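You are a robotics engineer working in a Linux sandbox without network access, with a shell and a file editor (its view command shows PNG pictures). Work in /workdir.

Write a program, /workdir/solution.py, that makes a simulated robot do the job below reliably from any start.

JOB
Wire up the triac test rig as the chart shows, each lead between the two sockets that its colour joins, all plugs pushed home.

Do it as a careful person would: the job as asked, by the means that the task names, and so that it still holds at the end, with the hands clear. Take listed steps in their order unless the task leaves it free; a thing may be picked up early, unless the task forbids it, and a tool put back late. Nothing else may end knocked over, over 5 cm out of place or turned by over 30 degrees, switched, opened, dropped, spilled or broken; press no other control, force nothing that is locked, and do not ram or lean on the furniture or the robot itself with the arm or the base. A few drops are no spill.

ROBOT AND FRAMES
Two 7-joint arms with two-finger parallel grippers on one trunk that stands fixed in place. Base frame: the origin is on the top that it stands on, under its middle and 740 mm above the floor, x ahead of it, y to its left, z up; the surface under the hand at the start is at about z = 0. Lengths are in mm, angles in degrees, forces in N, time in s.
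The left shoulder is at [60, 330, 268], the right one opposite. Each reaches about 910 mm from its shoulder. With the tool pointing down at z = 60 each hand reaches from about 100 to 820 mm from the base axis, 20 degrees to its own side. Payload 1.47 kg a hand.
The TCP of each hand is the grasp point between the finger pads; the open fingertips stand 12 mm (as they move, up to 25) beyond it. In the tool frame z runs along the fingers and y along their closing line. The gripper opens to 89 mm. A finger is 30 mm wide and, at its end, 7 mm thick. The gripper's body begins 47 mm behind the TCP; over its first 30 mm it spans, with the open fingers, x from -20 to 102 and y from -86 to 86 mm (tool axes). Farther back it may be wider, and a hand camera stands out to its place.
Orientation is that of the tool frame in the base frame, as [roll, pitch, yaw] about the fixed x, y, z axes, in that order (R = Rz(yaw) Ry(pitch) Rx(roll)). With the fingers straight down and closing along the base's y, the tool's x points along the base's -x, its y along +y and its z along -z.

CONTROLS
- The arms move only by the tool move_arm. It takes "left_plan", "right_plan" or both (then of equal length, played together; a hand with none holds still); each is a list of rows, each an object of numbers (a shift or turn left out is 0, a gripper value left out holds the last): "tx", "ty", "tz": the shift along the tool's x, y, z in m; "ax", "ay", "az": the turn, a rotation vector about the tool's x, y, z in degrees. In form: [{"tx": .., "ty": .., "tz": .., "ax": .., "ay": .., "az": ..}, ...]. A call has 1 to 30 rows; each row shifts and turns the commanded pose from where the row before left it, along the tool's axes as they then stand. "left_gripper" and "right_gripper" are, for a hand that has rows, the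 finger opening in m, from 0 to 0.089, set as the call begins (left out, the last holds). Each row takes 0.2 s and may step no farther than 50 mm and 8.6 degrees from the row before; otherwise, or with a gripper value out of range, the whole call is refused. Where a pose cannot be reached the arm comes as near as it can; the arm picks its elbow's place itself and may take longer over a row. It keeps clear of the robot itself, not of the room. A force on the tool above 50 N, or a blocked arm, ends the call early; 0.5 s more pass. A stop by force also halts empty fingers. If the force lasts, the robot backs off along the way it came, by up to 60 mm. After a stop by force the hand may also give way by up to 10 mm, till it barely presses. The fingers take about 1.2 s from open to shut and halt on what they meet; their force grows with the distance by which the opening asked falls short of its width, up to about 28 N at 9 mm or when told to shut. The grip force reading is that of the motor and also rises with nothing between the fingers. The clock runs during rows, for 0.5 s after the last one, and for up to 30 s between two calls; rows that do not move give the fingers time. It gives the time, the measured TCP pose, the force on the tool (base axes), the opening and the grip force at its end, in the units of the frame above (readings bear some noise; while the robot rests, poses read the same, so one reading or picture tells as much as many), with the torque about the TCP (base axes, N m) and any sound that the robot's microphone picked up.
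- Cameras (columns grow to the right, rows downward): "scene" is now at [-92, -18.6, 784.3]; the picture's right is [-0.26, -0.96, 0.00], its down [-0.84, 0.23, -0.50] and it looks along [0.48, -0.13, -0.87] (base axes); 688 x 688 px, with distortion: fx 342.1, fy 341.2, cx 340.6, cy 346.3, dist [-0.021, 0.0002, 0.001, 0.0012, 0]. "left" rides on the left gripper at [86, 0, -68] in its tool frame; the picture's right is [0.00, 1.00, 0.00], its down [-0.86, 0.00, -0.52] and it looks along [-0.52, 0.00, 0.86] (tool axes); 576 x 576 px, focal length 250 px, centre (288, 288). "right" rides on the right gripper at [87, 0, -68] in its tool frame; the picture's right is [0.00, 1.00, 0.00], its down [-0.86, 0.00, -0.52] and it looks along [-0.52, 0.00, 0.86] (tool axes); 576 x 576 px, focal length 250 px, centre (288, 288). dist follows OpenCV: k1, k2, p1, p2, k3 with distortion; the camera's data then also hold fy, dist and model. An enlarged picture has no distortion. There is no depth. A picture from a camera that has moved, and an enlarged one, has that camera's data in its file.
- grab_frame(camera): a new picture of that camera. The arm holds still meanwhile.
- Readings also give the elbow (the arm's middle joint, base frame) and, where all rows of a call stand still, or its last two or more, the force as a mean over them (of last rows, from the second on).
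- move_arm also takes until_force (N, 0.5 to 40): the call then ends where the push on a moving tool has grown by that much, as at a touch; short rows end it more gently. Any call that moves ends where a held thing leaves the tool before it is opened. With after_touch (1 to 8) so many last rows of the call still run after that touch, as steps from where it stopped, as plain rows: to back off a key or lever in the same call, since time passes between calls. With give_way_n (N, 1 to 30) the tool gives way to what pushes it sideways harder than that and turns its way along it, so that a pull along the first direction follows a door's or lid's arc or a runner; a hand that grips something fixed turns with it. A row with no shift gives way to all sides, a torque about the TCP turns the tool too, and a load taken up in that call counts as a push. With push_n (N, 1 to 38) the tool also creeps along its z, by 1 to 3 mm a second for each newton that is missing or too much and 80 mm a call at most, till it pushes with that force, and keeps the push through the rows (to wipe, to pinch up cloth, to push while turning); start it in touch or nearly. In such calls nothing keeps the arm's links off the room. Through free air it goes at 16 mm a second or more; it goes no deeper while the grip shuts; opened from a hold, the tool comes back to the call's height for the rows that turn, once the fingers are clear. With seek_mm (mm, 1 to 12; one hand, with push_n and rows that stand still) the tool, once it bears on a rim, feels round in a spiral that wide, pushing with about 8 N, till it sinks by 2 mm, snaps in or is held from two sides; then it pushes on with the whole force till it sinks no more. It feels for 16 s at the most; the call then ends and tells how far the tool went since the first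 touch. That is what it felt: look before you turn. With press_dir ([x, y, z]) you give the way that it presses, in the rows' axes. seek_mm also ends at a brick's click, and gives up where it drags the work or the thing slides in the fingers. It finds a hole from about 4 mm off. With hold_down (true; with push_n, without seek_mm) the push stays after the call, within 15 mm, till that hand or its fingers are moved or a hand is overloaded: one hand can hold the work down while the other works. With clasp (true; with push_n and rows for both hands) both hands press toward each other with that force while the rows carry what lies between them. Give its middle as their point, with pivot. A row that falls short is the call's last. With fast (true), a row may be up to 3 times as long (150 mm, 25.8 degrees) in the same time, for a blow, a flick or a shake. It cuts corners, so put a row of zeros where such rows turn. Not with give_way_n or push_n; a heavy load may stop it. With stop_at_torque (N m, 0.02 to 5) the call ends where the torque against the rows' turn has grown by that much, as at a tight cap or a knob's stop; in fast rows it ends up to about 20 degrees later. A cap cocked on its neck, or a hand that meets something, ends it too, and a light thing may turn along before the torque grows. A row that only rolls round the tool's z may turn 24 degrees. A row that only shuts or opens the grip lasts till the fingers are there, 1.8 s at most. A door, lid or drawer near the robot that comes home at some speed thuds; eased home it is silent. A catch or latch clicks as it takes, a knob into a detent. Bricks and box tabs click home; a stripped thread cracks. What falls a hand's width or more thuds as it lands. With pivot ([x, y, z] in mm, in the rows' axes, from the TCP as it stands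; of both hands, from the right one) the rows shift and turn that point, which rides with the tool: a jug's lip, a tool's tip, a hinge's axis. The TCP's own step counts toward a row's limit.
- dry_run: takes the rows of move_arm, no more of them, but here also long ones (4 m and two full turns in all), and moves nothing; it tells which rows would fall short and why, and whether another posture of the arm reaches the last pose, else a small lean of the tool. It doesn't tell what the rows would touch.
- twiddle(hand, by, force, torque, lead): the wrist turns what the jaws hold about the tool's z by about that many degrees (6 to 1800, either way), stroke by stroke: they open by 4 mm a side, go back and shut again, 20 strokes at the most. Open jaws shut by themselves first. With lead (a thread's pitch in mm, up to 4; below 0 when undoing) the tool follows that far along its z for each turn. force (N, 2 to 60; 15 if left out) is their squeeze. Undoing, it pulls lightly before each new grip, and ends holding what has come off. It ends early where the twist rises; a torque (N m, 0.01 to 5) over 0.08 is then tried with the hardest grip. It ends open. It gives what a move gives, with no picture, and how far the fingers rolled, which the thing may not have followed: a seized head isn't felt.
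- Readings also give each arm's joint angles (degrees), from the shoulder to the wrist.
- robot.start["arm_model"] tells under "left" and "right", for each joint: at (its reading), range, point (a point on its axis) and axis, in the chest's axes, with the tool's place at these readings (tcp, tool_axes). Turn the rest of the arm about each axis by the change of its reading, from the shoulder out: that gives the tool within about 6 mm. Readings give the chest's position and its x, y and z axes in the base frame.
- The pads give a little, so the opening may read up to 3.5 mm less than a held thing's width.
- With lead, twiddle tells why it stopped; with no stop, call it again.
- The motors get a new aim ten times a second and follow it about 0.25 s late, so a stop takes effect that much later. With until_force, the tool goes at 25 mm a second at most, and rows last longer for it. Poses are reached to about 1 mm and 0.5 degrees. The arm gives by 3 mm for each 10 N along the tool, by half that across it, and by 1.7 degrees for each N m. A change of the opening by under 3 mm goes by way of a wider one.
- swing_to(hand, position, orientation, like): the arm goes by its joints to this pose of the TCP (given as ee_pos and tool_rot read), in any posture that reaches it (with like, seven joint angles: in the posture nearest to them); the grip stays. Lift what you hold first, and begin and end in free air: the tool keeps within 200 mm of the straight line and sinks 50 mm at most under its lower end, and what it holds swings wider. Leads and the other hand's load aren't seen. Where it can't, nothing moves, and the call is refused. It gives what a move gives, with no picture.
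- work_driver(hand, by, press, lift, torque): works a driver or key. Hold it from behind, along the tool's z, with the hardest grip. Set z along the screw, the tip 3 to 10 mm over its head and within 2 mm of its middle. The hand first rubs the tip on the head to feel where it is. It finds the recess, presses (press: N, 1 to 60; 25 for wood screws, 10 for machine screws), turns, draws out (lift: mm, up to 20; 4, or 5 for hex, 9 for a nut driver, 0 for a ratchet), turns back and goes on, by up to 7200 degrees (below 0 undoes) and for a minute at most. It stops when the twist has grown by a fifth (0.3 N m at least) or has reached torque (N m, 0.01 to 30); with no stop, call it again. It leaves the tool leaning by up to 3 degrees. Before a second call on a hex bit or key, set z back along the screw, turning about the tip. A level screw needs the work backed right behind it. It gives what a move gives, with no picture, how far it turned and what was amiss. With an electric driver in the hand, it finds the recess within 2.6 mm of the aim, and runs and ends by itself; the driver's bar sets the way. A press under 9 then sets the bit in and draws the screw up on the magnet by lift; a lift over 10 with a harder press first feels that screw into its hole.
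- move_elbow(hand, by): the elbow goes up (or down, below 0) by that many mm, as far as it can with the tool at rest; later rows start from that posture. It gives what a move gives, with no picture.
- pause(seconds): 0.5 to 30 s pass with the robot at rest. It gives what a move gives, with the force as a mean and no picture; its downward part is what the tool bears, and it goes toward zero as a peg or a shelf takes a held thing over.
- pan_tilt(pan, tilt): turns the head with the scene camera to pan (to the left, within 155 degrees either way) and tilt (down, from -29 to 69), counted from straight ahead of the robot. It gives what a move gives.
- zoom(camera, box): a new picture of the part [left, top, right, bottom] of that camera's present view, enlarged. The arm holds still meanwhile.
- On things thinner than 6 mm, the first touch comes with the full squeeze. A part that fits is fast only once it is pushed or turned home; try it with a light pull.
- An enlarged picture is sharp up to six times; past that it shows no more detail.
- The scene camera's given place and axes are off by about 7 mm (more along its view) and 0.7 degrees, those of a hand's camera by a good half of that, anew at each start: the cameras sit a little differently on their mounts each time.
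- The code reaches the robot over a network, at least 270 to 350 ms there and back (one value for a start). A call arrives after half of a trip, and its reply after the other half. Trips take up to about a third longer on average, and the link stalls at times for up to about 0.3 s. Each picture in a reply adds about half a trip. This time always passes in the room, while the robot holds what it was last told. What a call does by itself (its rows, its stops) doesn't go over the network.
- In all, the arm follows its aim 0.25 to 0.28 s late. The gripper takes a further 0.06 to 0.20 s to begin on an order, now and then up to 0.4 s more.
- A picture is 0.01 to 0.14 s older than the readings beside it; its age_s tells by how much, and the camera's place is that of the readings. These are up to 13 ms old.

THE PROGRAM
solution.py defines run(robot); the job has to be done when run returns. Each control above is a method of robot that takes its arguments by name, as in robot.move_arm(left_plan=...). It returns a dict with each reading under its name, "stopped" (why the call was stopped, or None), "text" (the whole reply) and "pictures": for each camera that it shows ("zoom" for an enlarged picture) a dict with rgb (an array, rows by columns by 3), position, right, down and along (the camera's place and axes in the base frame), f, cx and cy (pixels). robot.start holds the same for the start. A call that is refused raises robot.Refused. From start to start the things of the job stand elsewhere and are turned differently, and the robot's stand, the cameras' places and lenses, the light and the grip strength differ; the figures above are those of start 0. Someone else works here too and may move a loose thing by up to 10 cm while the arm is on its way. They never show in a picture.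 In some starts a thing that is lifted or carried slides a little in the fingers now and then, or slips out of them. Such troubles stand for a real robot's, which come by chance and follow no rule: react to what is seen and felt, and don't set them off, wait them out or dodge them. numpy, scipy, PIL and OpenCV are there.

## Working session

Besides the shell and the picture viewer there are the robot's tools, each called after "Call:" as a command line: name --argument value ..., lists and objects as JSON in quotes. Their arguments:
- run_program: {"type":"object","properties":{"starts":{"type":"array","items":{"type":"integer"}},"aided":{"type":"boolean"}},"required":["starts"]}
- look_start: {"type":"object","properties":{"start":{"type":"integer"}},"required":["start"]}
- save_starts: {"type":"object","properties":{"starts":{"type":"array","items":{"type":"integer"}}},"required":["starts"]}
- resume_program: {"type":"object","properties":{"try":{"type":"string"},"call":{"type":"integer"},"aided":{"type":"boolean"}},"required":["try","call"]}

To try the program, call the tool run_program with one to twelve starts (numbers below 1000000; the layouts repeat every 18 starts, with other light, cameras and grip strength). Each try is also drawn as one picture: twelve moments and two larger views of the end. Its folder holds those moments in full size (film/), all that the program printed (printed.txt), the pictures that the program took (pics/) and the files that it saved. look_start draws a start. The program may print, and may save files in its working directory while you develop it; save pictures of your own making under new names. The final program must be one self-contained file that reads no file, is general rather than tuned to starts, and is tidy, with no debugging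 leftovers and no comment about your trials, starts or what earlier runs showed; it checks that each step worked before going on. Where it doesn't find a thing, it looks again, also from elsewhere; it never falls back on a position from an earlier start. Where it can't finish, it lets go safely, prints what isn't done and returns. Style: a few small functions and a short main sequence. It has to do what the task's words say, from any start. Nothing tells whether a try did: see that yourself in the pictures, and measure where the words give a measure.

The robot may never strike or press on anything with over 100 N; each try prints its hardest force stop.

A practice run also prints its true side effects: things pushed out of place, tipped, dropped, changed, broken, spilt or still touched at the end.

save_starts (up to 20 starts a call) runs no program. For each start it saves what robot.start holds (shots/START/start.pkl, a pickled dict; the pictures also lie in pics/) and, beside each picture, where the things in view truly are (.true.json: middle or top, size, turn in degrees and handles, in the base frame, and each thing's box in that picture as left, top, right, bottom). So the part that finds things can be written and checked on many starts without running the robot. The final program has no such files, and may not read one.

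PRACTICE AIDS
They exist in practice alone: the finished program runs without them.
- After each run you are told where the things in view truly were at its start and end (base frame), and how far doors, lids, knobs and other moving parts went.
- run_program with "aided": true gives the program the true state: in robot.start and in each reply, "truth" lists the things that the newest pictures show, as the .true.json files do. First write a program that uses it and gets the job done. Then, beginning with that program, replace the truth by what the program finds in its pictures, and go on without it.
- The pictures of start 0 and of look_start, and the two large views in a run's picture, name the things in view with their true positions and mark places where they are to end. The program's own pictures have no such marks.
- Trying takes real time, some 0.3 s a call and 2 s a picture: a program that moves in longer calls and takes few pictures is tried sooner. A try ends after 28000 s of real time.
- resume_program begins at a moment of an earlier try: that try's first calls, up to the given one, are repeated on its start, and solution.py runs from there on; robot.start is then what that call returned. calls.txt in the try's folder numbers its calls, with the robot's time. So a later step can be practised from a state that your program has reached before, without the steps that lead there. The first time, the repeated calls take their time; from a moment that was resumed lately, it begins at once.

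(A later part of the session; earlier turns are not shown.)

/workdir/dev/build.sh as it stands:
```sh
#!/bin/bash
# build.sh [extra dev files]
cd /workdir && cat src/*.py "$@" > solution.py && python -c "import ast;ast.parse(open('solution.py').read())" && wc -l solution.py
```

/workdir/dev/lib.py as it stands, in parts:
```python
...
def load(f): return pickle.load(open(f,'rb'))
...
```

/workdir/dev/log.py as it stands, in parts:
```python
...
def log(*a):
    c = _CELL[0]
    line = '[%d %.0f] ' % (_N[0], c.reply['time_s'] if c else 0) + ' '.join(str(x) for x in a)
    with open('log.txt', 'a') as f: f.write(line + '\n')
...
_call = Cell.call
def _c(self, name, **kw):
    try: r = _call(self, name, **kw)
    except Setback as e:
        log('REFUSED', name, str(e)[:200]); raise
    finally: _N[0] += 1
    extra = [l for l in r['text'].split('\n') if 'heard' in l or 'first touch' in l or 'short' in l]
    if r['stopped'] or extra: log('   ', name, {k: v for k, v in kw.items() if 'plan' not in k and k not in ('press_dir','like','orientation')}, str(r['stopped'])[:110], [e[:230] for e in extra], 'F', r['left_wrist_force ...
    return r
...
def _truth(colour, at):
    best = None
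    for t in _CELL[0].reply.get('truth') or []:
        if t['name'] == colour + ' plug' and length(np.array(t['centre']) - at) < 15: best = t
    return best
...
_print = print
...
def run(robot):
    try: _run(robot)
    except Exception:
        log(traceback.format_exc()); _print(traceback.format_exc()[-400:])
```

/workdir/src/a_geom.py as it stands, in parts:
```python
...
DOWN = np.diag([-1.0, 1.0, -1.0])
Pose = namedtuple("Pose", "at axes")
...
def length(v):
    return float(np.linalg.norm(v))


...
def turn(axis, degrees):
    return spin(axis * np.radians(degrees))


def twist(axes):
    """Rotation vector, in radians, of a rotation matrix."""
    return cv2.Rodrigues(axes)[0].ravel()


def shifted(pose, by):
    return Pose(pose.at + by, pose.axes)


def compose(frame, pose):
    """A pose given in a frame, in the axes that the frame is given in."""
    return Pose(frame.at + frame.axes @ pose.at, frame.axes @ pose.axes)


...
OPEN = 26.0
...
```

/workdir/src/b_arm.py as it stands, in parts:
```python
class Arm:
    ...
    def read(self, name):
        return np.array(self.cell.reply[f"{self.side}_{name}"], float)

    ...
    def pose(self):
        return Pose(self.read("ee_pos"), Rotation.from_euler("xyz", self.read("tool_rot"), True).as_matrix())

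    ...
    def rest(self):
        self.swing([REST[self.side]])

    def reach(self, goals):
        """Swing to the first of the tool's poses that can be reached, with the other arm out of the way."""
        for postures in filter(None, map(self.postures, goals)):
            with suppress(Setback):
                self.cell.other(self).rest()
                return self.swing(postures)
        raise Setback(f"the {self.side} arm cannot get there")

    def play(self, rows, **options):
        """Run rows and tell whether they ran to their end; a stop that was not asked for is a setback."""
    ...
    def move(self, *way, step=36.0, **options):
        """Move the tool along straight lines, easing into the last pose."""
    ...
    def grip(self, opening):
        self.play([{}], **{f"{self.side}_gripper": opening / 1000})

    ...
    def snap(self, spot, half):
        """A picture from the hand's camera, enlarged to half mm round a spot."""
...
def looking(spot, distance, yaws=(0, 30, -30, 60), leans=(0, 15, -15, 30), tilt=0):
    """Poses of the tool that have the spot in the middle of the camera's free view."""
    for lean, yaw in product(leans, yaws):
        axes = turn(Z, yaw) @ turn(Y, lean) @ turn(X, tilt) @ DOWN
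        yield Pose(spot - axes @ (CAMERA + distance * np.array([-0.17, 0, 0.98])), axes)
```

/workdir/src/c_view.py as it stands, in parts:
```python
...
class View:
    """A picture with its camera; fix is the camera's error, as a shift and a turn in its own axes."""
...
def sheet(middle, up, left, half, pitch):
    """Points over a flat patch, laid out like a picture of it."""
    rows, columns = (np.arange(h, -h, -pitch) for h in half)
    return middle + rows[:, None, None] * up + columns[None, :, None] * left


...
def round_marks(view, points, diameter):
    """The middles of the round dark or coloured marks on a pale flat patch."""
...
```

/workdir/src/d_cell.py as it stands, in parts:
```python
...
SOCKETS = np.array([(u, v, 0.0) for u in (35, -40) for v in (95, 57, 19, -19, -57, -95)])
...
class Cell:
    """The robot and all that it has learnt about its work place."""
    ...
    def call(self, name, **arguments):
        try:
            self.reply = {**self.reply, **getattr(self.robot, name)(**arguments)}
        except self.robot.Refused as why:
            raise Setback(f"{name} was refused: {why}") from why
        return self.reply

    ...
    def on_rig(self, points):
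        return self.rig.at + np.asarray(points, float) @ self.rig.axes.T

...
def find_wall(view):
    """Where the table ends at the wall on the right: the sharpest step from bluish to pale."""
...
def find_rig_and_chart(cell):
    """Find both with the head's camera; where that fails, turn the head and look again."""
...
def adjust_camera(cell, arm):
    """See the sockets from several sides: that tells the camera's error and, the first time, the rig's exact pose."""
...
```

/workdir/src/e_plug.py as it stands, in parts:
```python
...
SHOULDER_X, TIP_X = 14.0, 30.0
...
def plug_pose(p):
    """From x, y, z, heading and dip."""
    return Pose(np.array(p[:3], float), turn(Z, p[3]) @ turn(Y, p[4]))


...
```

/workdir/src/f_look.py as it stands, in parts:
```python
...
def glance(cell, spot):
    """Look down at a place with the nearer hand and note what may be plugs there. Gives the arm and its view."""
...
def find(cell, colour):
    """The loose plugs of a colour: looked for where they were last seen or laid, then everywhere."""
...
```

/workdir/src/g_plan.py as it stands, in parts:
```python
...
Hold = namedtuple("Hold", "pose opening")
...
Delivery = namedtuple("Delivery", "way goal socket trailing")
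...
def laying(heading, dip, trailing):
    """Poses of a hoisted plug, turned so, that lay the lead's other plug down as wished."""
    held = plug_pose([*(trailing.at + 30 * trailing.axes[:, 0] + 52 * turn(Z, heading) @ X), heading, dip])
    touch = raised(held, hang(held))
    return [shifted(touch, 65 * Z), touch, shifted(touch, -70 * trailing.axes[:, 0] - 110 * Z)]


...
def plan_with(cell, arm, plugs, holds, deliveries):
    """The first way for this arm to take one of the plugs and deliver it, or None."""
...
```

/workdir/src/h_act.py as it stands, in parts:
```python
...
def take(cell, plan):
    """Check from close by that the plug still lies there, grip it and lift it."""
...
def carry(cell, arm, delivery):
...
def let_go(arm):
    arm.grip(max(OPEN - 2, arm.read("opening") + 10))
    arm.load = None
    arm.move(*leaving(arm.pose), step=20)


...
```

View /tmp/a.png

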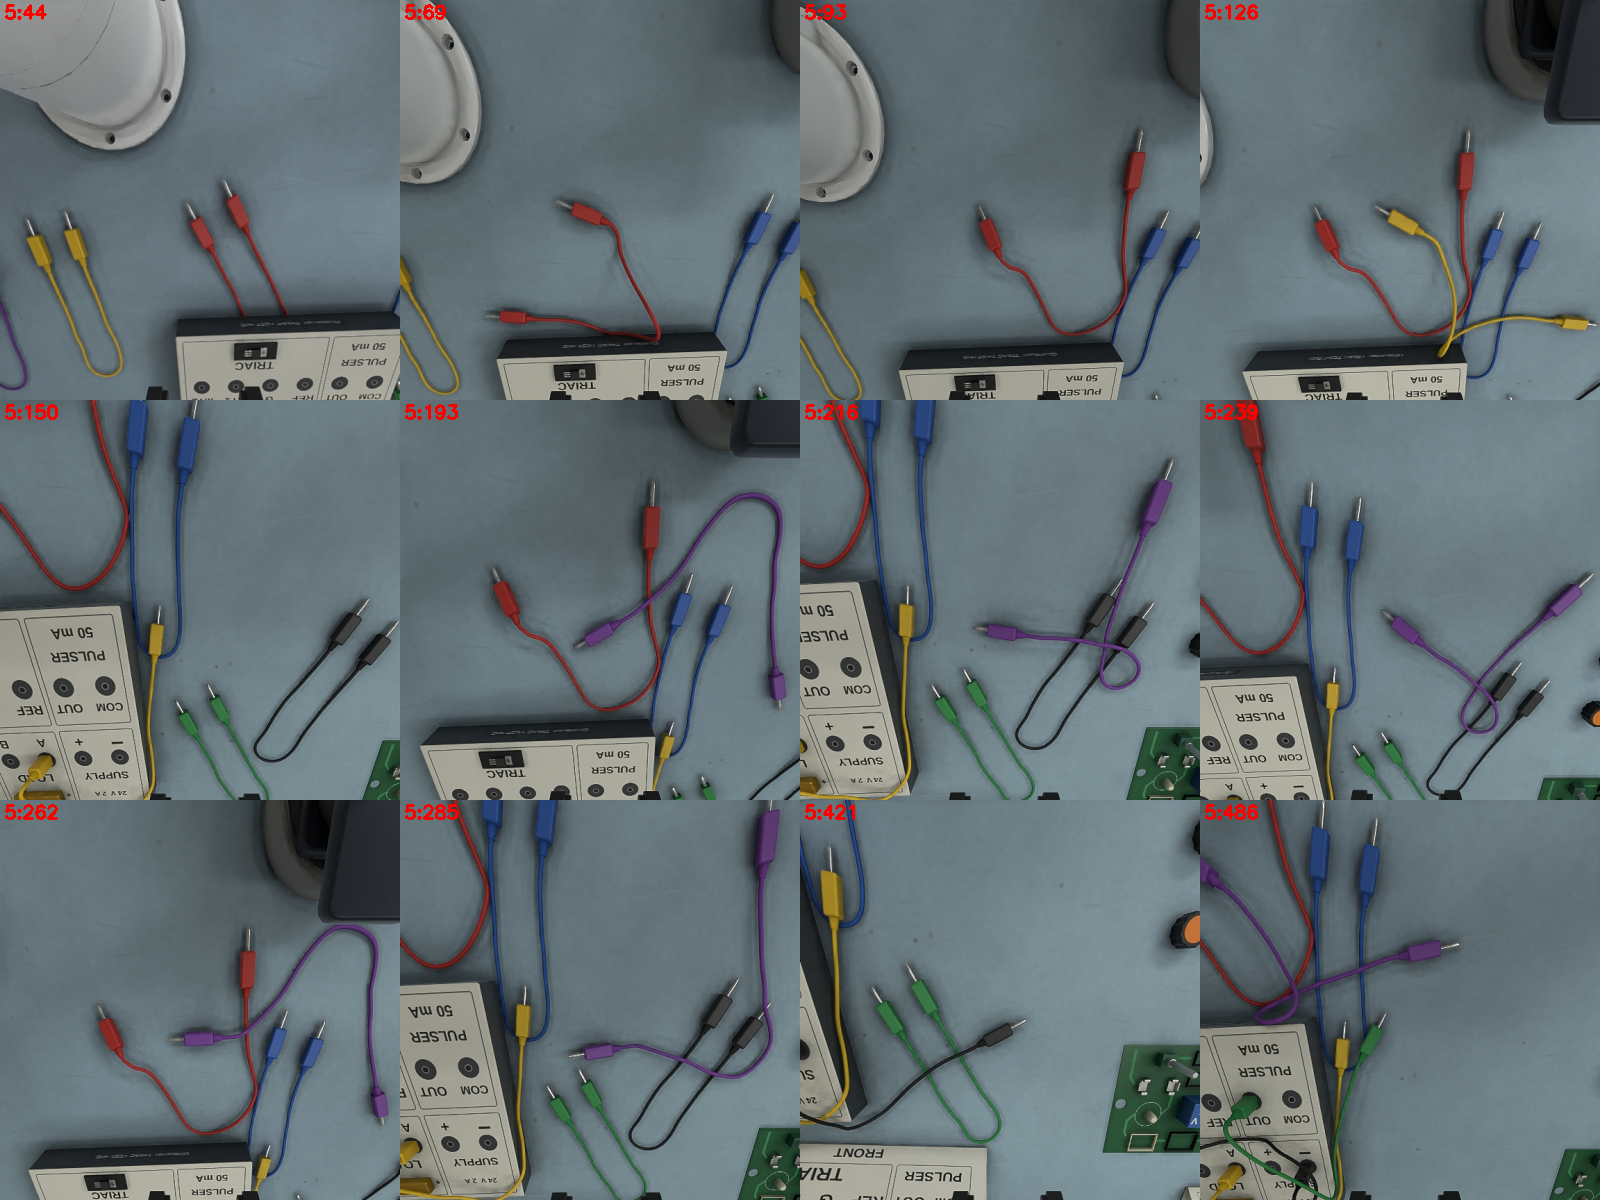

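```bash
cd /workdir
cat > dev/x1.py <<'E'


def holding(lean, flip=0, skew=0, lift=4.0):
    axes = turn(Z, skew) @ turn(Y, -lean) @ turn(Z, 180 + flip) @ DOWN
    cos, sin = np.cos(np.radians(lean)), np.sin(np.radians(lean))
    tips = np.array([np.sign(lean) * (15 * cos - 14 + 0.08 * abs(lean)), 0, lift - 6 + 15 * abs(sin)])
    return Hold(Pose(tips - 25.5 * axes[:, 2], axes), OPEN + abs(skew) * 0.4)
def inhand(cell, colour, tag, hold):
    L = cell.left; P = compose(L.pose, Pose(-hold.pose.at @ hold.pose.axes, hold.pose.axes.T))
    L.snap(P.at, 45); t = _truth(colour, P.at)
    log('  INHAND', tag, None if t is None else ((np.array(t['centre']) - P.at) @ P.axes - [4, 0, 0], 'tilt', t['tilt'], 'want %.0f' % np.degrees(np.arccos(-P.axes[2, 0]))), 'open', L.read('opening'), L.read('gripper_force'), 'F', L.read('wrist_force'))
def run(robot):
  try:
    cell = Cell(robot); L = cell.left
    k = int(abs(robot.start['right_ee_pos'][0] * 10 + robot.start['left_ee_pos'][1] * 10)) ; rng = np.random.default_rng(k)
    cell.wall = find_wall(View(robot.start["pictures"]["right"])) + 10
    cell.call("move_arm", left_plan=[{}], right_plan=[{}], left_gripper=OPEN / 1000, right_gripper=OPEN / 1000)
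    L.rest(); cell.right.rest(); find_rig_and_chart(cell); adjust_camera(cell, L)
    glance(cell, np.array([270., 120, 0]))
    colour = 'blue'
    plugs = find(cell, colour)
    lean = [25, 35, 10][k % 3]; light = [10.5, 9.5, 11.2][k // 3 % 3]
    log('VARIANT', lean, light)
    seat = compose(cell.rig, plug_pose([-78, 62, 6, 265, 0]))
    H = holding(51, lift=1)
    socket = cell.socket(1); d = turn(Z, 95) @ X
    trailing = plug_pose([*(socket + 255 * d)[:2], 6, 95, 0])
    def deliveries(cell, colour, start):
        for turned in ((180, 40), (230, 30), (270, 20)):
            yield Delivery(laying(*turned, trailing) + [shifted(seat, 50 * Z)], seat, None, trailing)
    plan = plan_with(cell, L, plugs, lambda lift: [holding(lean), holding(25), holding(0)], deliveries)
    take(cell, plan); hold = L.load[1]
    lean = round(np.degrees(np.arcsin(hold.pose.axes[0, 2])))
    goal = carry(cell, L, plan.delivery)
    for rep in range(2):
        L.move(shifted(goal, 8 * Z)); inhand(cell, colour, 'before', hold)
        L.move(shifted(goal, -2 * Z), until_force=2.5, step=5); log('touch', L.pose.at - goal.at)
        L.grip(light); log('light', L.read('opening'), L.read('gripper_force'))
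        L.move(*[compose(seat, holding(l).pose) for l in np.linspace(lean, 51, 4)[1:]]); inhand(cell, colour, 'pivoted', holding(51))
        L.move(compose(seat, H.pose), step=3); inhand(cell, colour, 'pressed', H)
        L.grip(0); L.move(compose(shifted(seat, 50 * Z), H.pose)); inhand(cell, colour, 'lifted', H)
        break
    def state(tag, home):
        log('   ', tag, L.pose.at - home.at, 'turned %.1f' % np.degrees(length(twist(L.pose.axes.T @ home.axes))), 'F', L.read('wrist_force'), 'SNAP' * ('snap' in cell.reply['text']))
        return 'snap' in cell.reply['text']
    for trial in range(9):
        number = [1, 0, 2][trial % 3]
        home = compose(plug_pose([*(cell.socket(number) + SHOULDER_X * Z), 180, 90]), H.pose)
        off = turn(Z, rng.uniform(0, 360)) @ X * [0, 1.5, 3][trial // 3]
        method = (trial + trial // 3 + k) % 3
        log('TRIAL', number, 'off', off, 'method', method)
        aim = shifted(home, off)
        L.move(shifted(aim, 44 * Z), shifted(aim, 22 * Z))
        if trial in (0, 8): inhand(cell, colour, 'over', H)
        L.move(shifted(aim, -3 * Z), step=3, until_force=3); done = state('down', home)
        down = (-Z @ L.pose.axes).tolist()
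        if L.pose.at[2] - home.at[2] > 12:
            L.play([{}, {}], push_n=9, seek_mm=6, press_dir=down); done = state('seek', home)
        for again in range(2):
            if done: break
            if method == 0: L.play([{}] * 5, push_n=24, press_dir=down)
            if method == 1: L.play([{}] * 8, push_n=22, press_dir=down, give_way_n=2)
            if method == 2: L.move(shifted(L.pose, (home.at[2] - 6 - L.pose.at[2]) * Z), step=3, give_way_n=2, until_force=22)
            done = state('push', home)
        if trial == 8: break
        L.move(shifted(L.pose, 24 * Z), step=4, until_force=25); state('out ' + str('pop' in cell.reply['text']), home)
        L.move(shifted(L.pose, 15 * Z))
    cell.plugged[number] = L.pose; let_go(L)
    cell.wiring[colour] = [number, 5]; cell.hints[colour] = [(trailing.at, 0)]
    log('socket', cell.socket(number), 'trail', trailing.at); find(cell, colour)
    L.reach(looking(cell.rig.at, 300)); v = L.snap(cell.rig.at, 150)
    m = round_marks(v, sheet(cell.rig.at, X, Y, (110, 150), .5), 17.5); S = cell.on_rig(SOCKETS)
    log('rig moved', np.median([x - S[np.linalg.norm(S - x, axis=1).argmin()] for x in m], 0))
  except Exception:
    log(traceback.format_exc()); _print(traceback.format_exc()[-300:])
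E
python - <<'E'
s=open('/workdir/dev/log.py').read()
s=s.replace("def _c(self, name, **kw):\n","CAP = 420\nclass Cap(Exception): pass\ndef _c(self, name, **kw):\n    if self.reply['time_s'] > CAP: raise Cap('time cap')\n")
s=s.replace("        log(traceback.format_exc()); _print(traceback.format_exc()[-400:])","        log(traceback.format_exc()[-1500:]); _print(traceback.format_exc()[-100:])")
s=s.replace("str(r['stopped'])[:110], [e[:230] for e in extra], 'F', r['left_wrist_force'], r['right_wrist_force'])","str(r['stopped'])[11:80], [e[:230].replace('the left tool went since the first ','') for e in extra])")
open('/workdir/dev/log.py','w').write(s)
E
dev/build.sh dev/log.py dev/x1.py
```

```text
1269 solution.py
```

Call:
run_program --starts '[0,1,3,7,8,13,14,17]' --aided true

```text
start 0: the program ran to its end; ended at 292 s after 123 calls; force stops 0; side effects: none; picture: runs/015_start0/film.png
truly, at the start (base frame, mm): black lead middle [484.0, 129.0, 3.0]; black plug middle [386.0, 146.0, 6.0], turned -89.0 degrees; black plug middle [386.0, 108.0, 6.0], turned -89.0 degrees; blue lead middle [303.0, 0.0, 3.0]; blue plug middle [205.0, 19.0, 6.0], turned -90.0 degrees; blue plug middle [205.0, -19.0, 6.0], turned -90.0 degrees; green lead middle [405.0, 26.0, 3.0]; green plug middle [308.0, 50.0, 6.0], turned -93.0 degrees; green plug middle [307.0, 12.0, 6.0], turned -93.0 degrees; red lead middle [291.0, -301.0, 3.0]; red plug middle [193.0, -276.0, 6.0], turned -89.0 degrees; red plug middle [194.0, -314.0, 6.0], turned -89.0 degrees; yellow lead middle [351.0, -400.0, 4.0]; yellow plug middle [251.0, -392.0, 6.0], turned -85.0 degrees; yellow plug middle [258.0, -430.0, 6.0], turned -84.0 degrees; purple lead middle [346.0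, -447.0, 4.0]
truly, at the end (base frame, mm): black lead middle [484.0, 125.0, 3.0]; black plug middle [385.0, 145.0, 6.0], turned -91.0 degrees; black plug middle [387.0, 107.0, 6.0], turned -95.0 degrees; blue lead middle [485.0, -51.0, 25.0]; blue plug middle [438.0, 86.0, 8.0], turned -157.0 degrees; blue plug middle [406.0, -131.0, 59.0], turned -86.0 degrees; green lead middle [347.0, 3.0, 16.0]; green plug middle [279.0, 73.0, 6.0], turned -26.0 degrees; green plug middle [252.0, 29.0, 6.0], turned 164.0 degrees; red lead middle [291.0, -301.0, 3.0]; red plug middle [193.0, -276.0, 6.0], turned -89.0 degrees; red plug middle [194.0, -314.0, 6.0], turned -89.0 degrees; yellow lead middle [351.0, -400.0, 4.0]; purple lead middle [346.0, -447.0, 4.0]; triac test rig middle [380.0, -152.0, 30.0], turned -85.0 degrees; wiring chart middle [636.0, -258.0, 133.0], turned -95.0 degrees

start 1: the program ran to its end; ended at 293 s after 120 calls; force stops 0; side effects: none; picture: runs/015_start1/film.png
truly, at the start (base frame, mm): black lead middle [358.0, 200.0, 3.0]; black plug middle [270.0, 246.0, 6.0], turned -106.0 degrees; black plug middle [259.0, 209.0, 6.0], turned -106.0 degrees; blue lead middle [455.0, 103.0, 3.0]; blue plug middle [359.0, 115.0, 6.0], turned -86.0 degrees; blue plug middle [362.0, 77.0, 6.0], turned -86.0 degrees; green lead middle [244.0, -112.0, 3.0]; green plug middle [174.0, -42.0, 6.0], turned -124.0 degrees; green plug middle [152.0, -74.0, 6.0], turned -124.0 degrees; red lead middle [357.0, -234.0, 3.0]; red plug middle [260.0, -254.0, 6.0], turned -67.0 degrees; red plug middle [274.0, -289.0, 6.0], turned -67.0 degrees; yellow lead middle [253.0, -310.0, 3.0]; yellow plug middle [153.0, -292.0, 6.0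], turned -69.0 degrees; yellow plug middle [167.0, -327.0, 6.0], turned -69.0 degrees; purple lead middle [363.0, -372.0, 3.0]
truly, at the end (base frame, mm): black lead middle [358.0, 199.0, 3.0]; black plug middle [269.0, 246.0, 6.0], turned -106.0 degrees; black plug middle [259.0, 209.0, 6.0], turned -107.0 degrees; blue lead middle [378.0, 22.0, 59.0]; blue plug middle [396.0, -78.0, 62.0], turned -90.0 degrees; blue plug middle [399.0, 168.0, 9.0], turned 180.0 degrees; green lead middle [244.0, -112.0, 3.0]; green plug middle [173.0, -42.0, 6.0], turned -124.0 degrees; green plug middle [153.0, -74.0, 6.0], turned -124.0 degrees; red lead middle [358.0, -232.0, 3.0]; red plug middle [262.0, -253.0, 6.0], turned -67.0 degrees; red plug middle [274.0, -289.0, 6.0], turned -67.0 degrees; yellow lead middle [253.0, -310.0, 3.0]; yellow plug middle [153.0, -292.0, 6.0], turned -69.0 degrees; yellow plug middle [167.0, -327.0, 6.0], turned -69.0 degrees; purple lead middle [363.0, -372.0, 3.0]

start 3: the program ran to its end; ended at 233 s after 118 calls; force stops 0; side effects: none; picture: runs/015_start3/film.png
truly, at the start (base frame, mm): black lead middle [268.0, 275.0, 3.0]; black plug middle [169.0, 254.0, 6.0], turned -62.0 degrees; black plug middle [187.0, 220.0, 6.0], turned -62.0 degrees; blue lead middle [305.0, 163.0, 3.0]; blue plug middle [207.0, 181.0, 6.0], turned -90.0 degrees; blue plug middle [207.0, 143.0, 6.0], turned -90.0 degrees; green lead middle [214.0, 28.0, 3.0]; green plug middle [164.0, 9.0, 6.0], turned -119.0 degrees; green plug middle [146.0, -25.0, 6.0], turned -119.0 degrees; red lead middle [461.0, -290.0, 3.0]; red plug middle [364.0, -269.0, 6.0], turned -91.0 degrees; red plug middle [363.0, -307.0,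 6.0], turned -91.0 degrees; yellow lead middle [381.0, -333.0, 3.0]; yellow plug middle [279.0, -328.0, 6.0], turned -74.0 degrees; yellow plug middle [289.0, -364.0, 6.0], turned -74.0 degrees; purple lead middle [307.0, -435.0, 3.0]
truly, at the end (base frame, mm): black lead middle [268.0, 275.0, 3.0]; black plug middle [169.0, 254.0, 6.0], turned -62.0 degrees; black plug middle [187.0, 220.0, 6.0], turned -62.0 degrees; blue lead middle [433.0, -9.0, 24.0]; blue plug middle [365.0, 101.0, 6.0], turned -141.0 degrees; blue plug middle [357.0, -76.0, 60.0], turned -71.0 degrees; green lead middle [214.0, 28.0, 3.0]; green plug middle [164.0, 9.0, 6.0], turned -119.0 degrees; green plug middle [146.0, -25.0, 6.0], turned -119.0 degrees; red lead middle [461.0, -290.0, 3.0]; red plug middle [364.0, -269.0, 6.0], turned -91.0 degrees; red plug middle [363.0, -307.0, 6.0], turned -91.0 degrees; yellow lead middle [381.0, -333.0, 3.0]; yellow plug middle [279.0, -328.0, 6.0], turned -74.0 degrees; yellow plug middle [289.0, -364.0, 6.0], turned -74.0 degrees; purple lead middle [307.0, -435.0, 3.0]

start 7: the program ran to its end; ended at 291 s after 124 calls; force stops 0; side effects: none; picture: runs/015_start7/film.png
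truly, at the start (base frame, mm): black lead middle [282.0, 277.0, 3.0]; black plug middle [182.0, 258.0, 6.0], turned -55.0 degrees; black plug middle [203.0, 226.0, 6.0], turned -55.0 degrees; blue lead middle [305.0, 143.0, 3.0]; blue plug middle [209.0, 166.0, 6.0], turned -93.0 degrees; blue plug middle [207.0, 128.0, 6.0], turned -93.0 degrees; green lead middle [282.0, 18.0, 3.0]; green plug middle [199.0, 34.0, 6.0], turned -115.0 degrees; green plug middle [184.0, -1.0, 6.0], turned -115.0 degrees; red lead middle [342.0, -249.0, 3.0]; red plug middle [240.0, -251.0, 6.0], turned -66.0 degrees; red plug middle [255.0, -286.0, 6.0], turned -66.0 degrees; yellow lead middle [279.0, -349.0, 3.0]; yellow plug middle [184.0, -320.0, 6.0], turned -96.0 degrees; yellow plug middle [180.0, -358.0, 6.0], turned -96.0 degrees; purple lead middle [381.0, -413.0, 3.0]
truly, at the end (base frame, mm): black lead middle [282.0, 277.0, 3.0]; black plug middle [182.0, 258.0, 6.0], turned -55.0 degrees; black plug middle [203.0, 226.0, 6.0], turned -55.0 degrees; blue lead middle [429.0, 25.0, 36.0]; blue plug middle [425.0, -81.0, 55.0], turned -76.0 degrees; blue plug middle [468.0, 160.0, 6.0], turned 156.0 degrees; green lead middle [281.0, 18.0, 3.0]; green plug middle [199.0, 34.0, 6.0], turned -115.0 degrees; green plug middle [183.0, -1.0, 6.0], turned -115.0 degrees; red lead middle [342.0, -249.0, 3.0]; red plug middle [240.0, -251.0, 6.0], turned -66.0 degrees; red plug middle [255.0, -286.0, 6.0], turned -66.0 degrees; yellow lead middle [279.0, -349.0, 3.0]; yellow plug middle [184.0, -320.0, 6.0], turned -96.0 degrees; purple lead middle [381.0, -413.0, 3.0]; triac test rig middle [395.0, -103.0, 30.0], turned -85.0 degrees

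start 8: the program ran to its end; ended at 261 s after 121 calls; force stops 0; side effects: none; picture: runs/015_start8/film.png
truly, at the start (base frame, mm): black lead middle [294.0, 268.0, 3.0]; black plug middle [195.0, 266.0, 6.0], turned -78.0 degrees; black plug middle [202.0, 229.0, 6.0], turned -78.0 degrees; blue lead middle [269.0, 143.0, 3.0]; blue plug middle [171.0, 157.0, 6.0], turned -87.0 degrees; blue plug middle [172.0, 119.0, 6.0], turned -87.0 degrees; green lead middle [262.0, 68.0, 3.0]; green plug middle [173.0, 22.0, 6.0], turned -52.0 degrees; green plug middle [197.0, -8.0, 6.0], turned -52.0 degrees; red lead middle [247.0, -249.0, 3.0]; red plug middle [183.0, -173.0, 6.0], turned -129.0 degrees; red plug middle [159.0, -203.0, 6.0], turned -129.0 degrees; yellow lead middle [394.0, -369.0, 3.0]; yellow plug middle [305.0, -325.0, 6.0], turned -102.0 degrees; yellow plug middle [295.0, -362.0, 6.0], turned -106.0 degrees; purple lead middle [323.0, -366.0, 4.0]
truly, at the end (base frame, mm): black lead middle [294.0, 268.0, 3.0]; black plug middle [195.0, 266.0, 6.0], turned -78.0 degrees; black plug middle [202.0, 229.0, 6.0], turned -78.0 degrees; blue lead middle [472.0, -16.0, 27.0]; blue plug middle [382.0, -82.0, 54.0], turned 178.0 degrees; blue plug middle [420.0, 103.0, 7.0], turned 22.0 degrees; green lead middle [262.0, 68.0, 3.0]; green plug middle [173.0, 22.0, 6.0], turned -52.0 degrees; green plug middle [197.0, -8.0, 6.0], turned -52.0 degrees; red lead middle [247.0, -249.0, 3.0]; red plug middle [183.0, -173.0, 6.0], turned -129.0 degrees; red plug middle [159.0, -203.0, 6.0], turned -129.0 degrees; yellow lead middle [394.0, -369.0, 3.0]; yellow plug middle [305.0, -325.0, 6.0], turned -102.0 degrees;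 yellow plug middle [295.0, -362.0, 6.0], turned -106.0 degrees; purple lead middle [323.0, -366.0, 4.0]

start 13: the program ran to its end; ended at 255 s after 121 calls; force stops 0; side effects: none; picture: runs/015_start13/film.png
truly, at the start (base frame, mm): black lead middle [461.0, 194.0, 3.0]; black plug middle [373.0, 239.0, 6.0], turned -107.0 degrees; black plug middle [362.0, 203.0, 6.0], turned -107.0 degrees; blue lead middle [392.0, 157.0, 3.0]; blue plug middle [292.0, 171.0, 6.0], turned -74.0 degrees; blue plug middle [302.0, 134.0, 6.0], turned -74.0 degrees; green lead middle [287.0, 47.0, 3.0]; green plug middle [191.0, 62.0, 6.0], turned -92.0 degrees; green plug middle [189.0, 24.0, 6.0], turned -92.0 degrees; red lead middle [261.0, -223.0, 3.0]; red plug middle [162.0, -208.0, 6.0], turned -64.0 degrees; red plug middle [179.0, -243.0, 6.0], turned -64.0 degrees; yellow lead middle [324.0, -293.0, 3.0]; yellow plug middle [225.0, -305.0, 6.0], turned -72.0 degrees; yellow plug middle [237.0, -341.0, 6.0], turned -72.0 degrees; purple lead middle [450.0, -455.0, 3.0]
truly, at the end (base frame, mm): black lead middle [459.0, 187.0, 3.0]; black plug middle [365.0, 215.0, 6.0], turned -101.0 degrees; black plug middle [362.0, 202.0, 6.0], turned -107.0 degrees; blue lead middle [472.0, -39.0, 29.0]; blue plug middle [433.0, 81.0, 7.0], turned -140.0 degrees; blue plug middle [370.0, -66.0, 58.0], turned -93.0 degrees; green lead middle [287.0, 47.0, 3.0]; green plug middle [191.0, 62.0, 6.0], turned -92.0 degrees; green plug middle [189.0, 24.0, 6.0], turned -92.0 degrees; red lead middle [261.0, -223.0, 3.0]; red plug middle [162.0, -208.0, 6.0], turned -64.0 degrees; red plug middle [179.0, -243.0, 6.0], turned -64.0 degrees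; yellow lead middle [324.0, -293.0, 3.0]; yellow plug middle [225.0, -305.0, 6.0], turned -72.0 degrees; yellow plug middle [237.0, -341.0, 6.0], turned -72.0 degrees; purple lead middle [450.0, -455.0, 3.0]

start 14: the program ran to its end; ended at 262 s after 121 calls; force stops 0; side effects: none; picture: runs/015_start14/film.png
truly, at the start (base frame, mm): black lead middle [284.0, 173.0, 3.0]; black plug middle [196.0, 221.0, 6.0], turned -108.0 degrees; black plug middle [185.0, 185.0, 6.0], turned -108.0 degrees; blue lead middle [225.0, 101.0, 3.0]; blue plug middle [139.0, 58.0, 6.0], turned -60.0 degrees; blue plug middle [158.0, 25.0, 6.0], turned -60.0 degrees; green lead middle [358.0, 74.0, 3.0]; green plug middle [261.0, 93.0, 6.0], turned -90.0 degrees; green plug middle [261.0, 55.0, 6.0], turned -90.0 degrees; red lead middle [434.0, -298.0, 3.0]; red plug middle [343.0, -258.0, 6.0], turned -103.0 degrees; red plug middle [335.0, -295.0, 6.0], turned -103.0 degrees; yellow lead middle [298.0, -356.0, 3.0]; yellow plug middle [200.0, -339.0, 6.0], turned -89.0 degrees; yellow plug middle [200.0, -377.0, 6.0], turned -89.0 degrees; purple lead middle [309.0, -447.0, 3.0]
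truly, at the end (base frame, mm): black lead middle [284.0, 173.0, 3.0]; black plug middle [196.0, 221.0, 6.0], turned -108.0 degrees; black plug middle [185.0, 185.0, 6.0], turned -108.0 degrees; blue lead middle [508.0, -6.0, 25.0]; blue plug middle [452.0, 120.0, 7.0], turned -155.0 degrees; blue plug middle [422.0, -78.0, 56.0], turned -88.0 degrees; green lead middle [359.0, 73.0, 3.0]; green plug middle [262.0, 86.0, 6.0], turned -85.0 degrees; green plug middle [261.0, 55.0, 6.0], turned -90.0 degrees; red lead middle [434.0, -298.0, 3.0]; red plug middle [343.0, -258.0, 6.0], turned -103.0 degrees; red plug middle [335.0, -295.0, 6.0], turned -103.0 degrees; yellow lead middle [298.0, -356.0, 3.0]; purple lead middle [309.0, -447.0, 3.0]; triac test rig middle [404.0, -92.0, 30.0], turned -92.0 degrees; wiring chart middle [660.0, -99.0, 133.0], turned -85.0 degrees

start 17: the program ran to its end; ended at 256 s after 121 calls; force stops 0; side effects: none; picture: runs/015_start17/film.png
truly, at the start (base frame, mm): black lead middle [331.0, 288.0, 3.0]; black plug middle [233.0, 265.0, 6.0], turned -61.0 degrees; black plug middle [251.0, 232.0, 6.0], turned -61.0 degrees; blue lead middle [485.0, 103.0, 3.0]; blue plug middle [405.0, 162.0, 6.0], turned -115.0 degrees; blue plug middle [389.0, 127.0, 6.0], turned -115.0 degrees; green lead middle [354.0, 86.0, 3.0]; green plug middle [255.0, 98.0, 6.0], turned -84.0 degrees; green plug middle [259.0, 60.0, 6.0], turned -84.0 degrees; red lead middle [353.0, -253.0, 3.0]; red plug middle [254.0, -259.0, 6.0], turned -76.0 degrees; red plug middle [263.0, -296.0, 6.0], turned -76.0 degrees; yellow lead middle [281.0, -324.0, 3.0]; yellow plug middle [181.0, -307.0, 6.0], turned -85.0 degrees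; yellow plug middle [184.0, -345.0, 6.0], turned -85.0 degrees; purple lead middle [398.0, -443.0, 3.0]
truly, at the end (base frame, mm): black lead middle [331.0, 288.0, 3.0]; black plug middle [233.0, 265.0, 6.0], turned -61.0 degrees; black plug middle [251.0, 232.0, 6.0], turned -61.0 degrees; blue lead middle [389.0, 24.0, 34.0]; blue plug middle [373.0, -86.0, 56.0], turned -75.0 degrees; blue plug middle [447.0, 151.0, 6.0], turned 152.0 degrees; green lead middle [354.0, 86.0, 3.0]; green plug middle [255.0, 98.0, 6.0], turned -85.0 degrees; green plug middle [259.0, 60.0, 6.0], turned -84.0 degrees; red lead middle [353.0, -253.0, 3.0]; red plug middle [254.0, -259.0, 6.0], turned -76.0 degrees; red plug middle [263.0, -296.0, 6.0], turned -76.0 degrees; yellow lead middle [281.0, -324.0, 3.0]; yellow plug middle [181.0, -307.0, 6.0], turned -85.0 degrees; purple lead middle [398.0, -443.0, 3.0]; purple plug middle [303.0, -412.0, 6.0], turned -97.0 degrees
```

```bash
cd /workdir; grep -E "VARIANT|INHAND|TRIAL|down|seek|push|out|rig moved|touch|light" runs/015_start0/log.txt | cut -c1-220 | head -80
```

```text
[25 40] VARIANT 35 10.5
[41 87]   INHAND before (array([ 0.2, -0.1,  0.5]), 'tilt', 90, 'want 90') open 12.1 27.7 F [-0.6  0.2 -0.8]
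[42 89] touch [-0.3 -0.5  0. ]
[43 91] light 12.1 5.2
[46 94]   INHAND pivoted (array([ 2.2, -0.5,  4.8]), 'tilt', 106, 'want 90') open 12.1 4.9 F [-0.3 -0.7  0.8]
[49 97]   INHAND pressed (array([1.7, 0.7, 0.7]), 'tilt', 98, 'want 90') open 12.1 5.3 F [-0.1 -1.   4. ]
[53 102]   INHAND lifted (array([1.8, 0.4, 0.8]), 'tilt', 97, 'want 90') open 12.1 27.7 F [ 1.  -0.6  0.3]
[53 102] TRIAL 1 off [-0. -0.  0.] method 1
[56 108]   INHAND over (array([2.2, 0.6, 0.9]), 'tilt', 8, 'want 0') open 12.1 28.5 F [-0.2 -0.9 -0.1]
[57 110]     down [ 0.6 -1.  18.2] turned 0.5 F [ 0.2 -0.4  1.3] 
[58 116]     move_arm {'push_n': 9, 'seek_mm': 6} row 2 (left hand): it sank and bears again, or is held from two sides ['touch: [2.5, 2.3, -9.3]']
[58 116]     seek [3.4 1.5 8.2] turned 1.2 F [-0.4 -0.7  0.8] 
[59 119]     push [ 1.7 -0.4  4.1] turned 3.1 F [-3.7  1.2 19.9] 
[60 121]     move_arm {'push_n': 22, 'give_way_n': 2}  ['heard: snap']
[60 121]     push [ 0.9 -0.1  0.4] turned 3.4 F [-2.9  3.1 23.7] SNAP
[61 124]     out False [-1.2  3.   1.6] turned 1.1 F [  3.   -9.4 -14.9] 
[62 126] TRIAL 0 off [0. 0. 0.] method 2
[64 129]     down [ 0.8 -0.3 17.4] turned 0.3 F [-0.7 -0.1  0. ] 
[65 135]     move_arm {'push_n': 9, 'seek_mm': 6} row 2 (left hand): it sank and bears again, or is held from two sides ['touch: [-0.3, 3.1, -9.3]']
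[65 135]     seek [0.1 2.5 7.9] turned 0.8 F [ 0.2 -0.7  0. ] 
[66 138]     push [-0.8  1.6  1.5] turned 1.8 F [ 1.4 -3.7  3. ] SNAP
[67 141]     out True [-2.4  4.6 22.2] turned 1.1 F [-0.4  1.  -0.1] 
[68 142] TRIAL 2 off [-0. -0.  0.] method 0
[70 146]     down [-0.5  0.4 17.2] turned 0.5 F [-0.7 -0.3  0.2] 
[71 152]     move_arm {'push_n': 9, 'seek_mm': 6} row 2 (left hand): it sank and bears again, or is held from two sides ['touch: [-2.2, 2.4, -11.1]']
[71 152]     seek [-2.9  1.6  5.5] turned 2.0 F [-1.1 -1.3  0.4] 
[72 154]     move_arm {'push_n': 24}  ['heard: snap']
[72 154]     push [-1.5  0.  -0.6] turned 3.3 F [-5.3  7.1 24.2] SNAP
[73 157]     out False [-1.6  2.1  3.7] turned 1.5 F [ 3.1 -4.6 -9. ] 
[74 158] TRIAL 1 off [1.4 0.6 0. ] method 2
[76 162]     down [ 2.1 -0.9 16.6] turned 0.1 F [-0.8 -0.2  0.8] 
[77 168]     move_arm {'push_n': 9, 'seek_mm': 6} row 2 (left hand): it sank and bears again, or is held from two sides ['touch: [-5.1, 3.0, -10.8]']
[77 168]     seek [-3.3  2.2  5.4] turned 1.2 F [ 0.4 -0.7  0.7] 
[78 170]     push [-3.   1.3  0.9] turned 1.9 F [ 2.4 -2.7  5.7] SNAP
[79 173]     out True [-4.9  3.5 21.5] turned 1.5 F [ 1.1  0.6 -0.6] 
[80 174] TRIAL 0 off [ 1.5 -0.3  0. ] method 0
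[82 177]     down [ 1.2 -0.6 16.5] turned 0.3 F [-0.2 -0.1  1.3] 
[83 186]     move_arm {'push_n': 9, 'seek_mm': 6} row 2 (left hand): it sank and bears again, or is held from two sides ['touch: [-3.0, 4.0, -11.7]']
[83 186]     seek [-1.9  2.8  4.6] turned 2.2 F [-0.4 -1.   0.2] 
[84 188]     move_arm {'push_n': 24}  ['heard: snap']
[84 188]     push [-2.1  1.5 -1.4] turned 3.0 F [-9.1  8.5 23.8] SNAP
[85 191]     out True [-1.8  2.9 11.5] turned 1.8 F [-2.4  1.8  0.4] 
[86 192] TRIAL 2 off [ 1.5 -0.3  0. ] method 1
[88 196]     down [ 1.3  0.  15.4] turned 0.3 F [-1.  -0.5  0.7] 
[89 202]     move_arm {'push_n': 9, 'seek_mm': 6} row 2 (left hand): it sank and bears again, or is held from two sides ['touch: [-2.4, 1.0, -11.0]']
[89 202]     seek [-1.1  0.6  4. ] turned 2.4 F [ 0.1 -0.6  1.2] 
[90 204]     move_arm {'push_n': 22, 'give_way_n': 2}  ['heard: snap']
[90 204]     push [-2.1  0.5 -1.8] turned 4.3 F [-1.5  1.3 19.9] SNAP
[91 207]     out False [-3.3  3.3  1.8] turned 2.9 F [  5.3  -8.8 -14. ] 
[92 208] TRIAL 1 off [-1.9 -2.4  0. ] method 0
[94 212]     down [-0.9 -3.  15.8] turned 0.3 F [-0.5 -0.4  0. ] 
[95 222]     move_arm {'push_n': 9, 'seek_mm': 6} row 2 (left hand): it sank and bears again, or is held from two sides ['touch: [5.3, 5.7, -6.7]']
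[95 222]     seek [4.5 2.3 9.1] turned 1.4 F [ 0.7 -1.1  0.7] 
[96 224]     push [4.  0.8 4.5] turned 2.3 F [-6.1  8.  23.4] 
[97 225]     push [4.1 0.7 4.3] turned 2.4 F [-7.7  6.8 22.9] 
[98 228]     out False [ 5.3  1.7 14.9] turned 1.5 F [ 0.2 -0.3 -0.6] 
[99 230] TRIAL 0 off [-3. -0.  0.] method 1
[101 233]     down [-3.2 -1.2 14.8] turned 0.1 F [0.4 0.8 0.4] 
[102 251]     move_arm {'push_n': 9, 'seek_mm': 6}  ['touch: [-6.7, 1.1, -1.3]']
[102 251]     seek [-9.5  0.  13.2] turned 1.4 F [-1.8 -3.9  8.5] 
[103 253]     push [-7.3 -0.9 11.2] turned 2.7 F [-0.2  0.3 22. ] 
[104 256]     push [-6.9 -1.  11. ] turned 2.7 F [-0.1  0.8 22.5] 
[105 259]     out False [-9.9  3.7 21.4] turned 2.3 F [-0.8  0.3 -0.1] 
[106 260] TRIAL 2 off [-1.   2.8  0. ] method 2
[109 263]   INHAND over (array([-2.5, -0.1,  5.5]), 'tilt', 23, 'want 0') open 12.2 28.2 F [-0.1  0.1  0.1]
[110 266]     down [-0.8  2.1 11.8] turned 0.5 F [-0.2  0.1  0.6] 
[111 268]     push [-0.7  2.  10.5] turned 0.9 F [0.  0.9 0.6] 
[112 271]     push [0.2 2.4 9.4] turned 1.7 F [ 3.  -4.2  8.8] 
[123 291] rig moved [-0.9  0.8  0. ]
```

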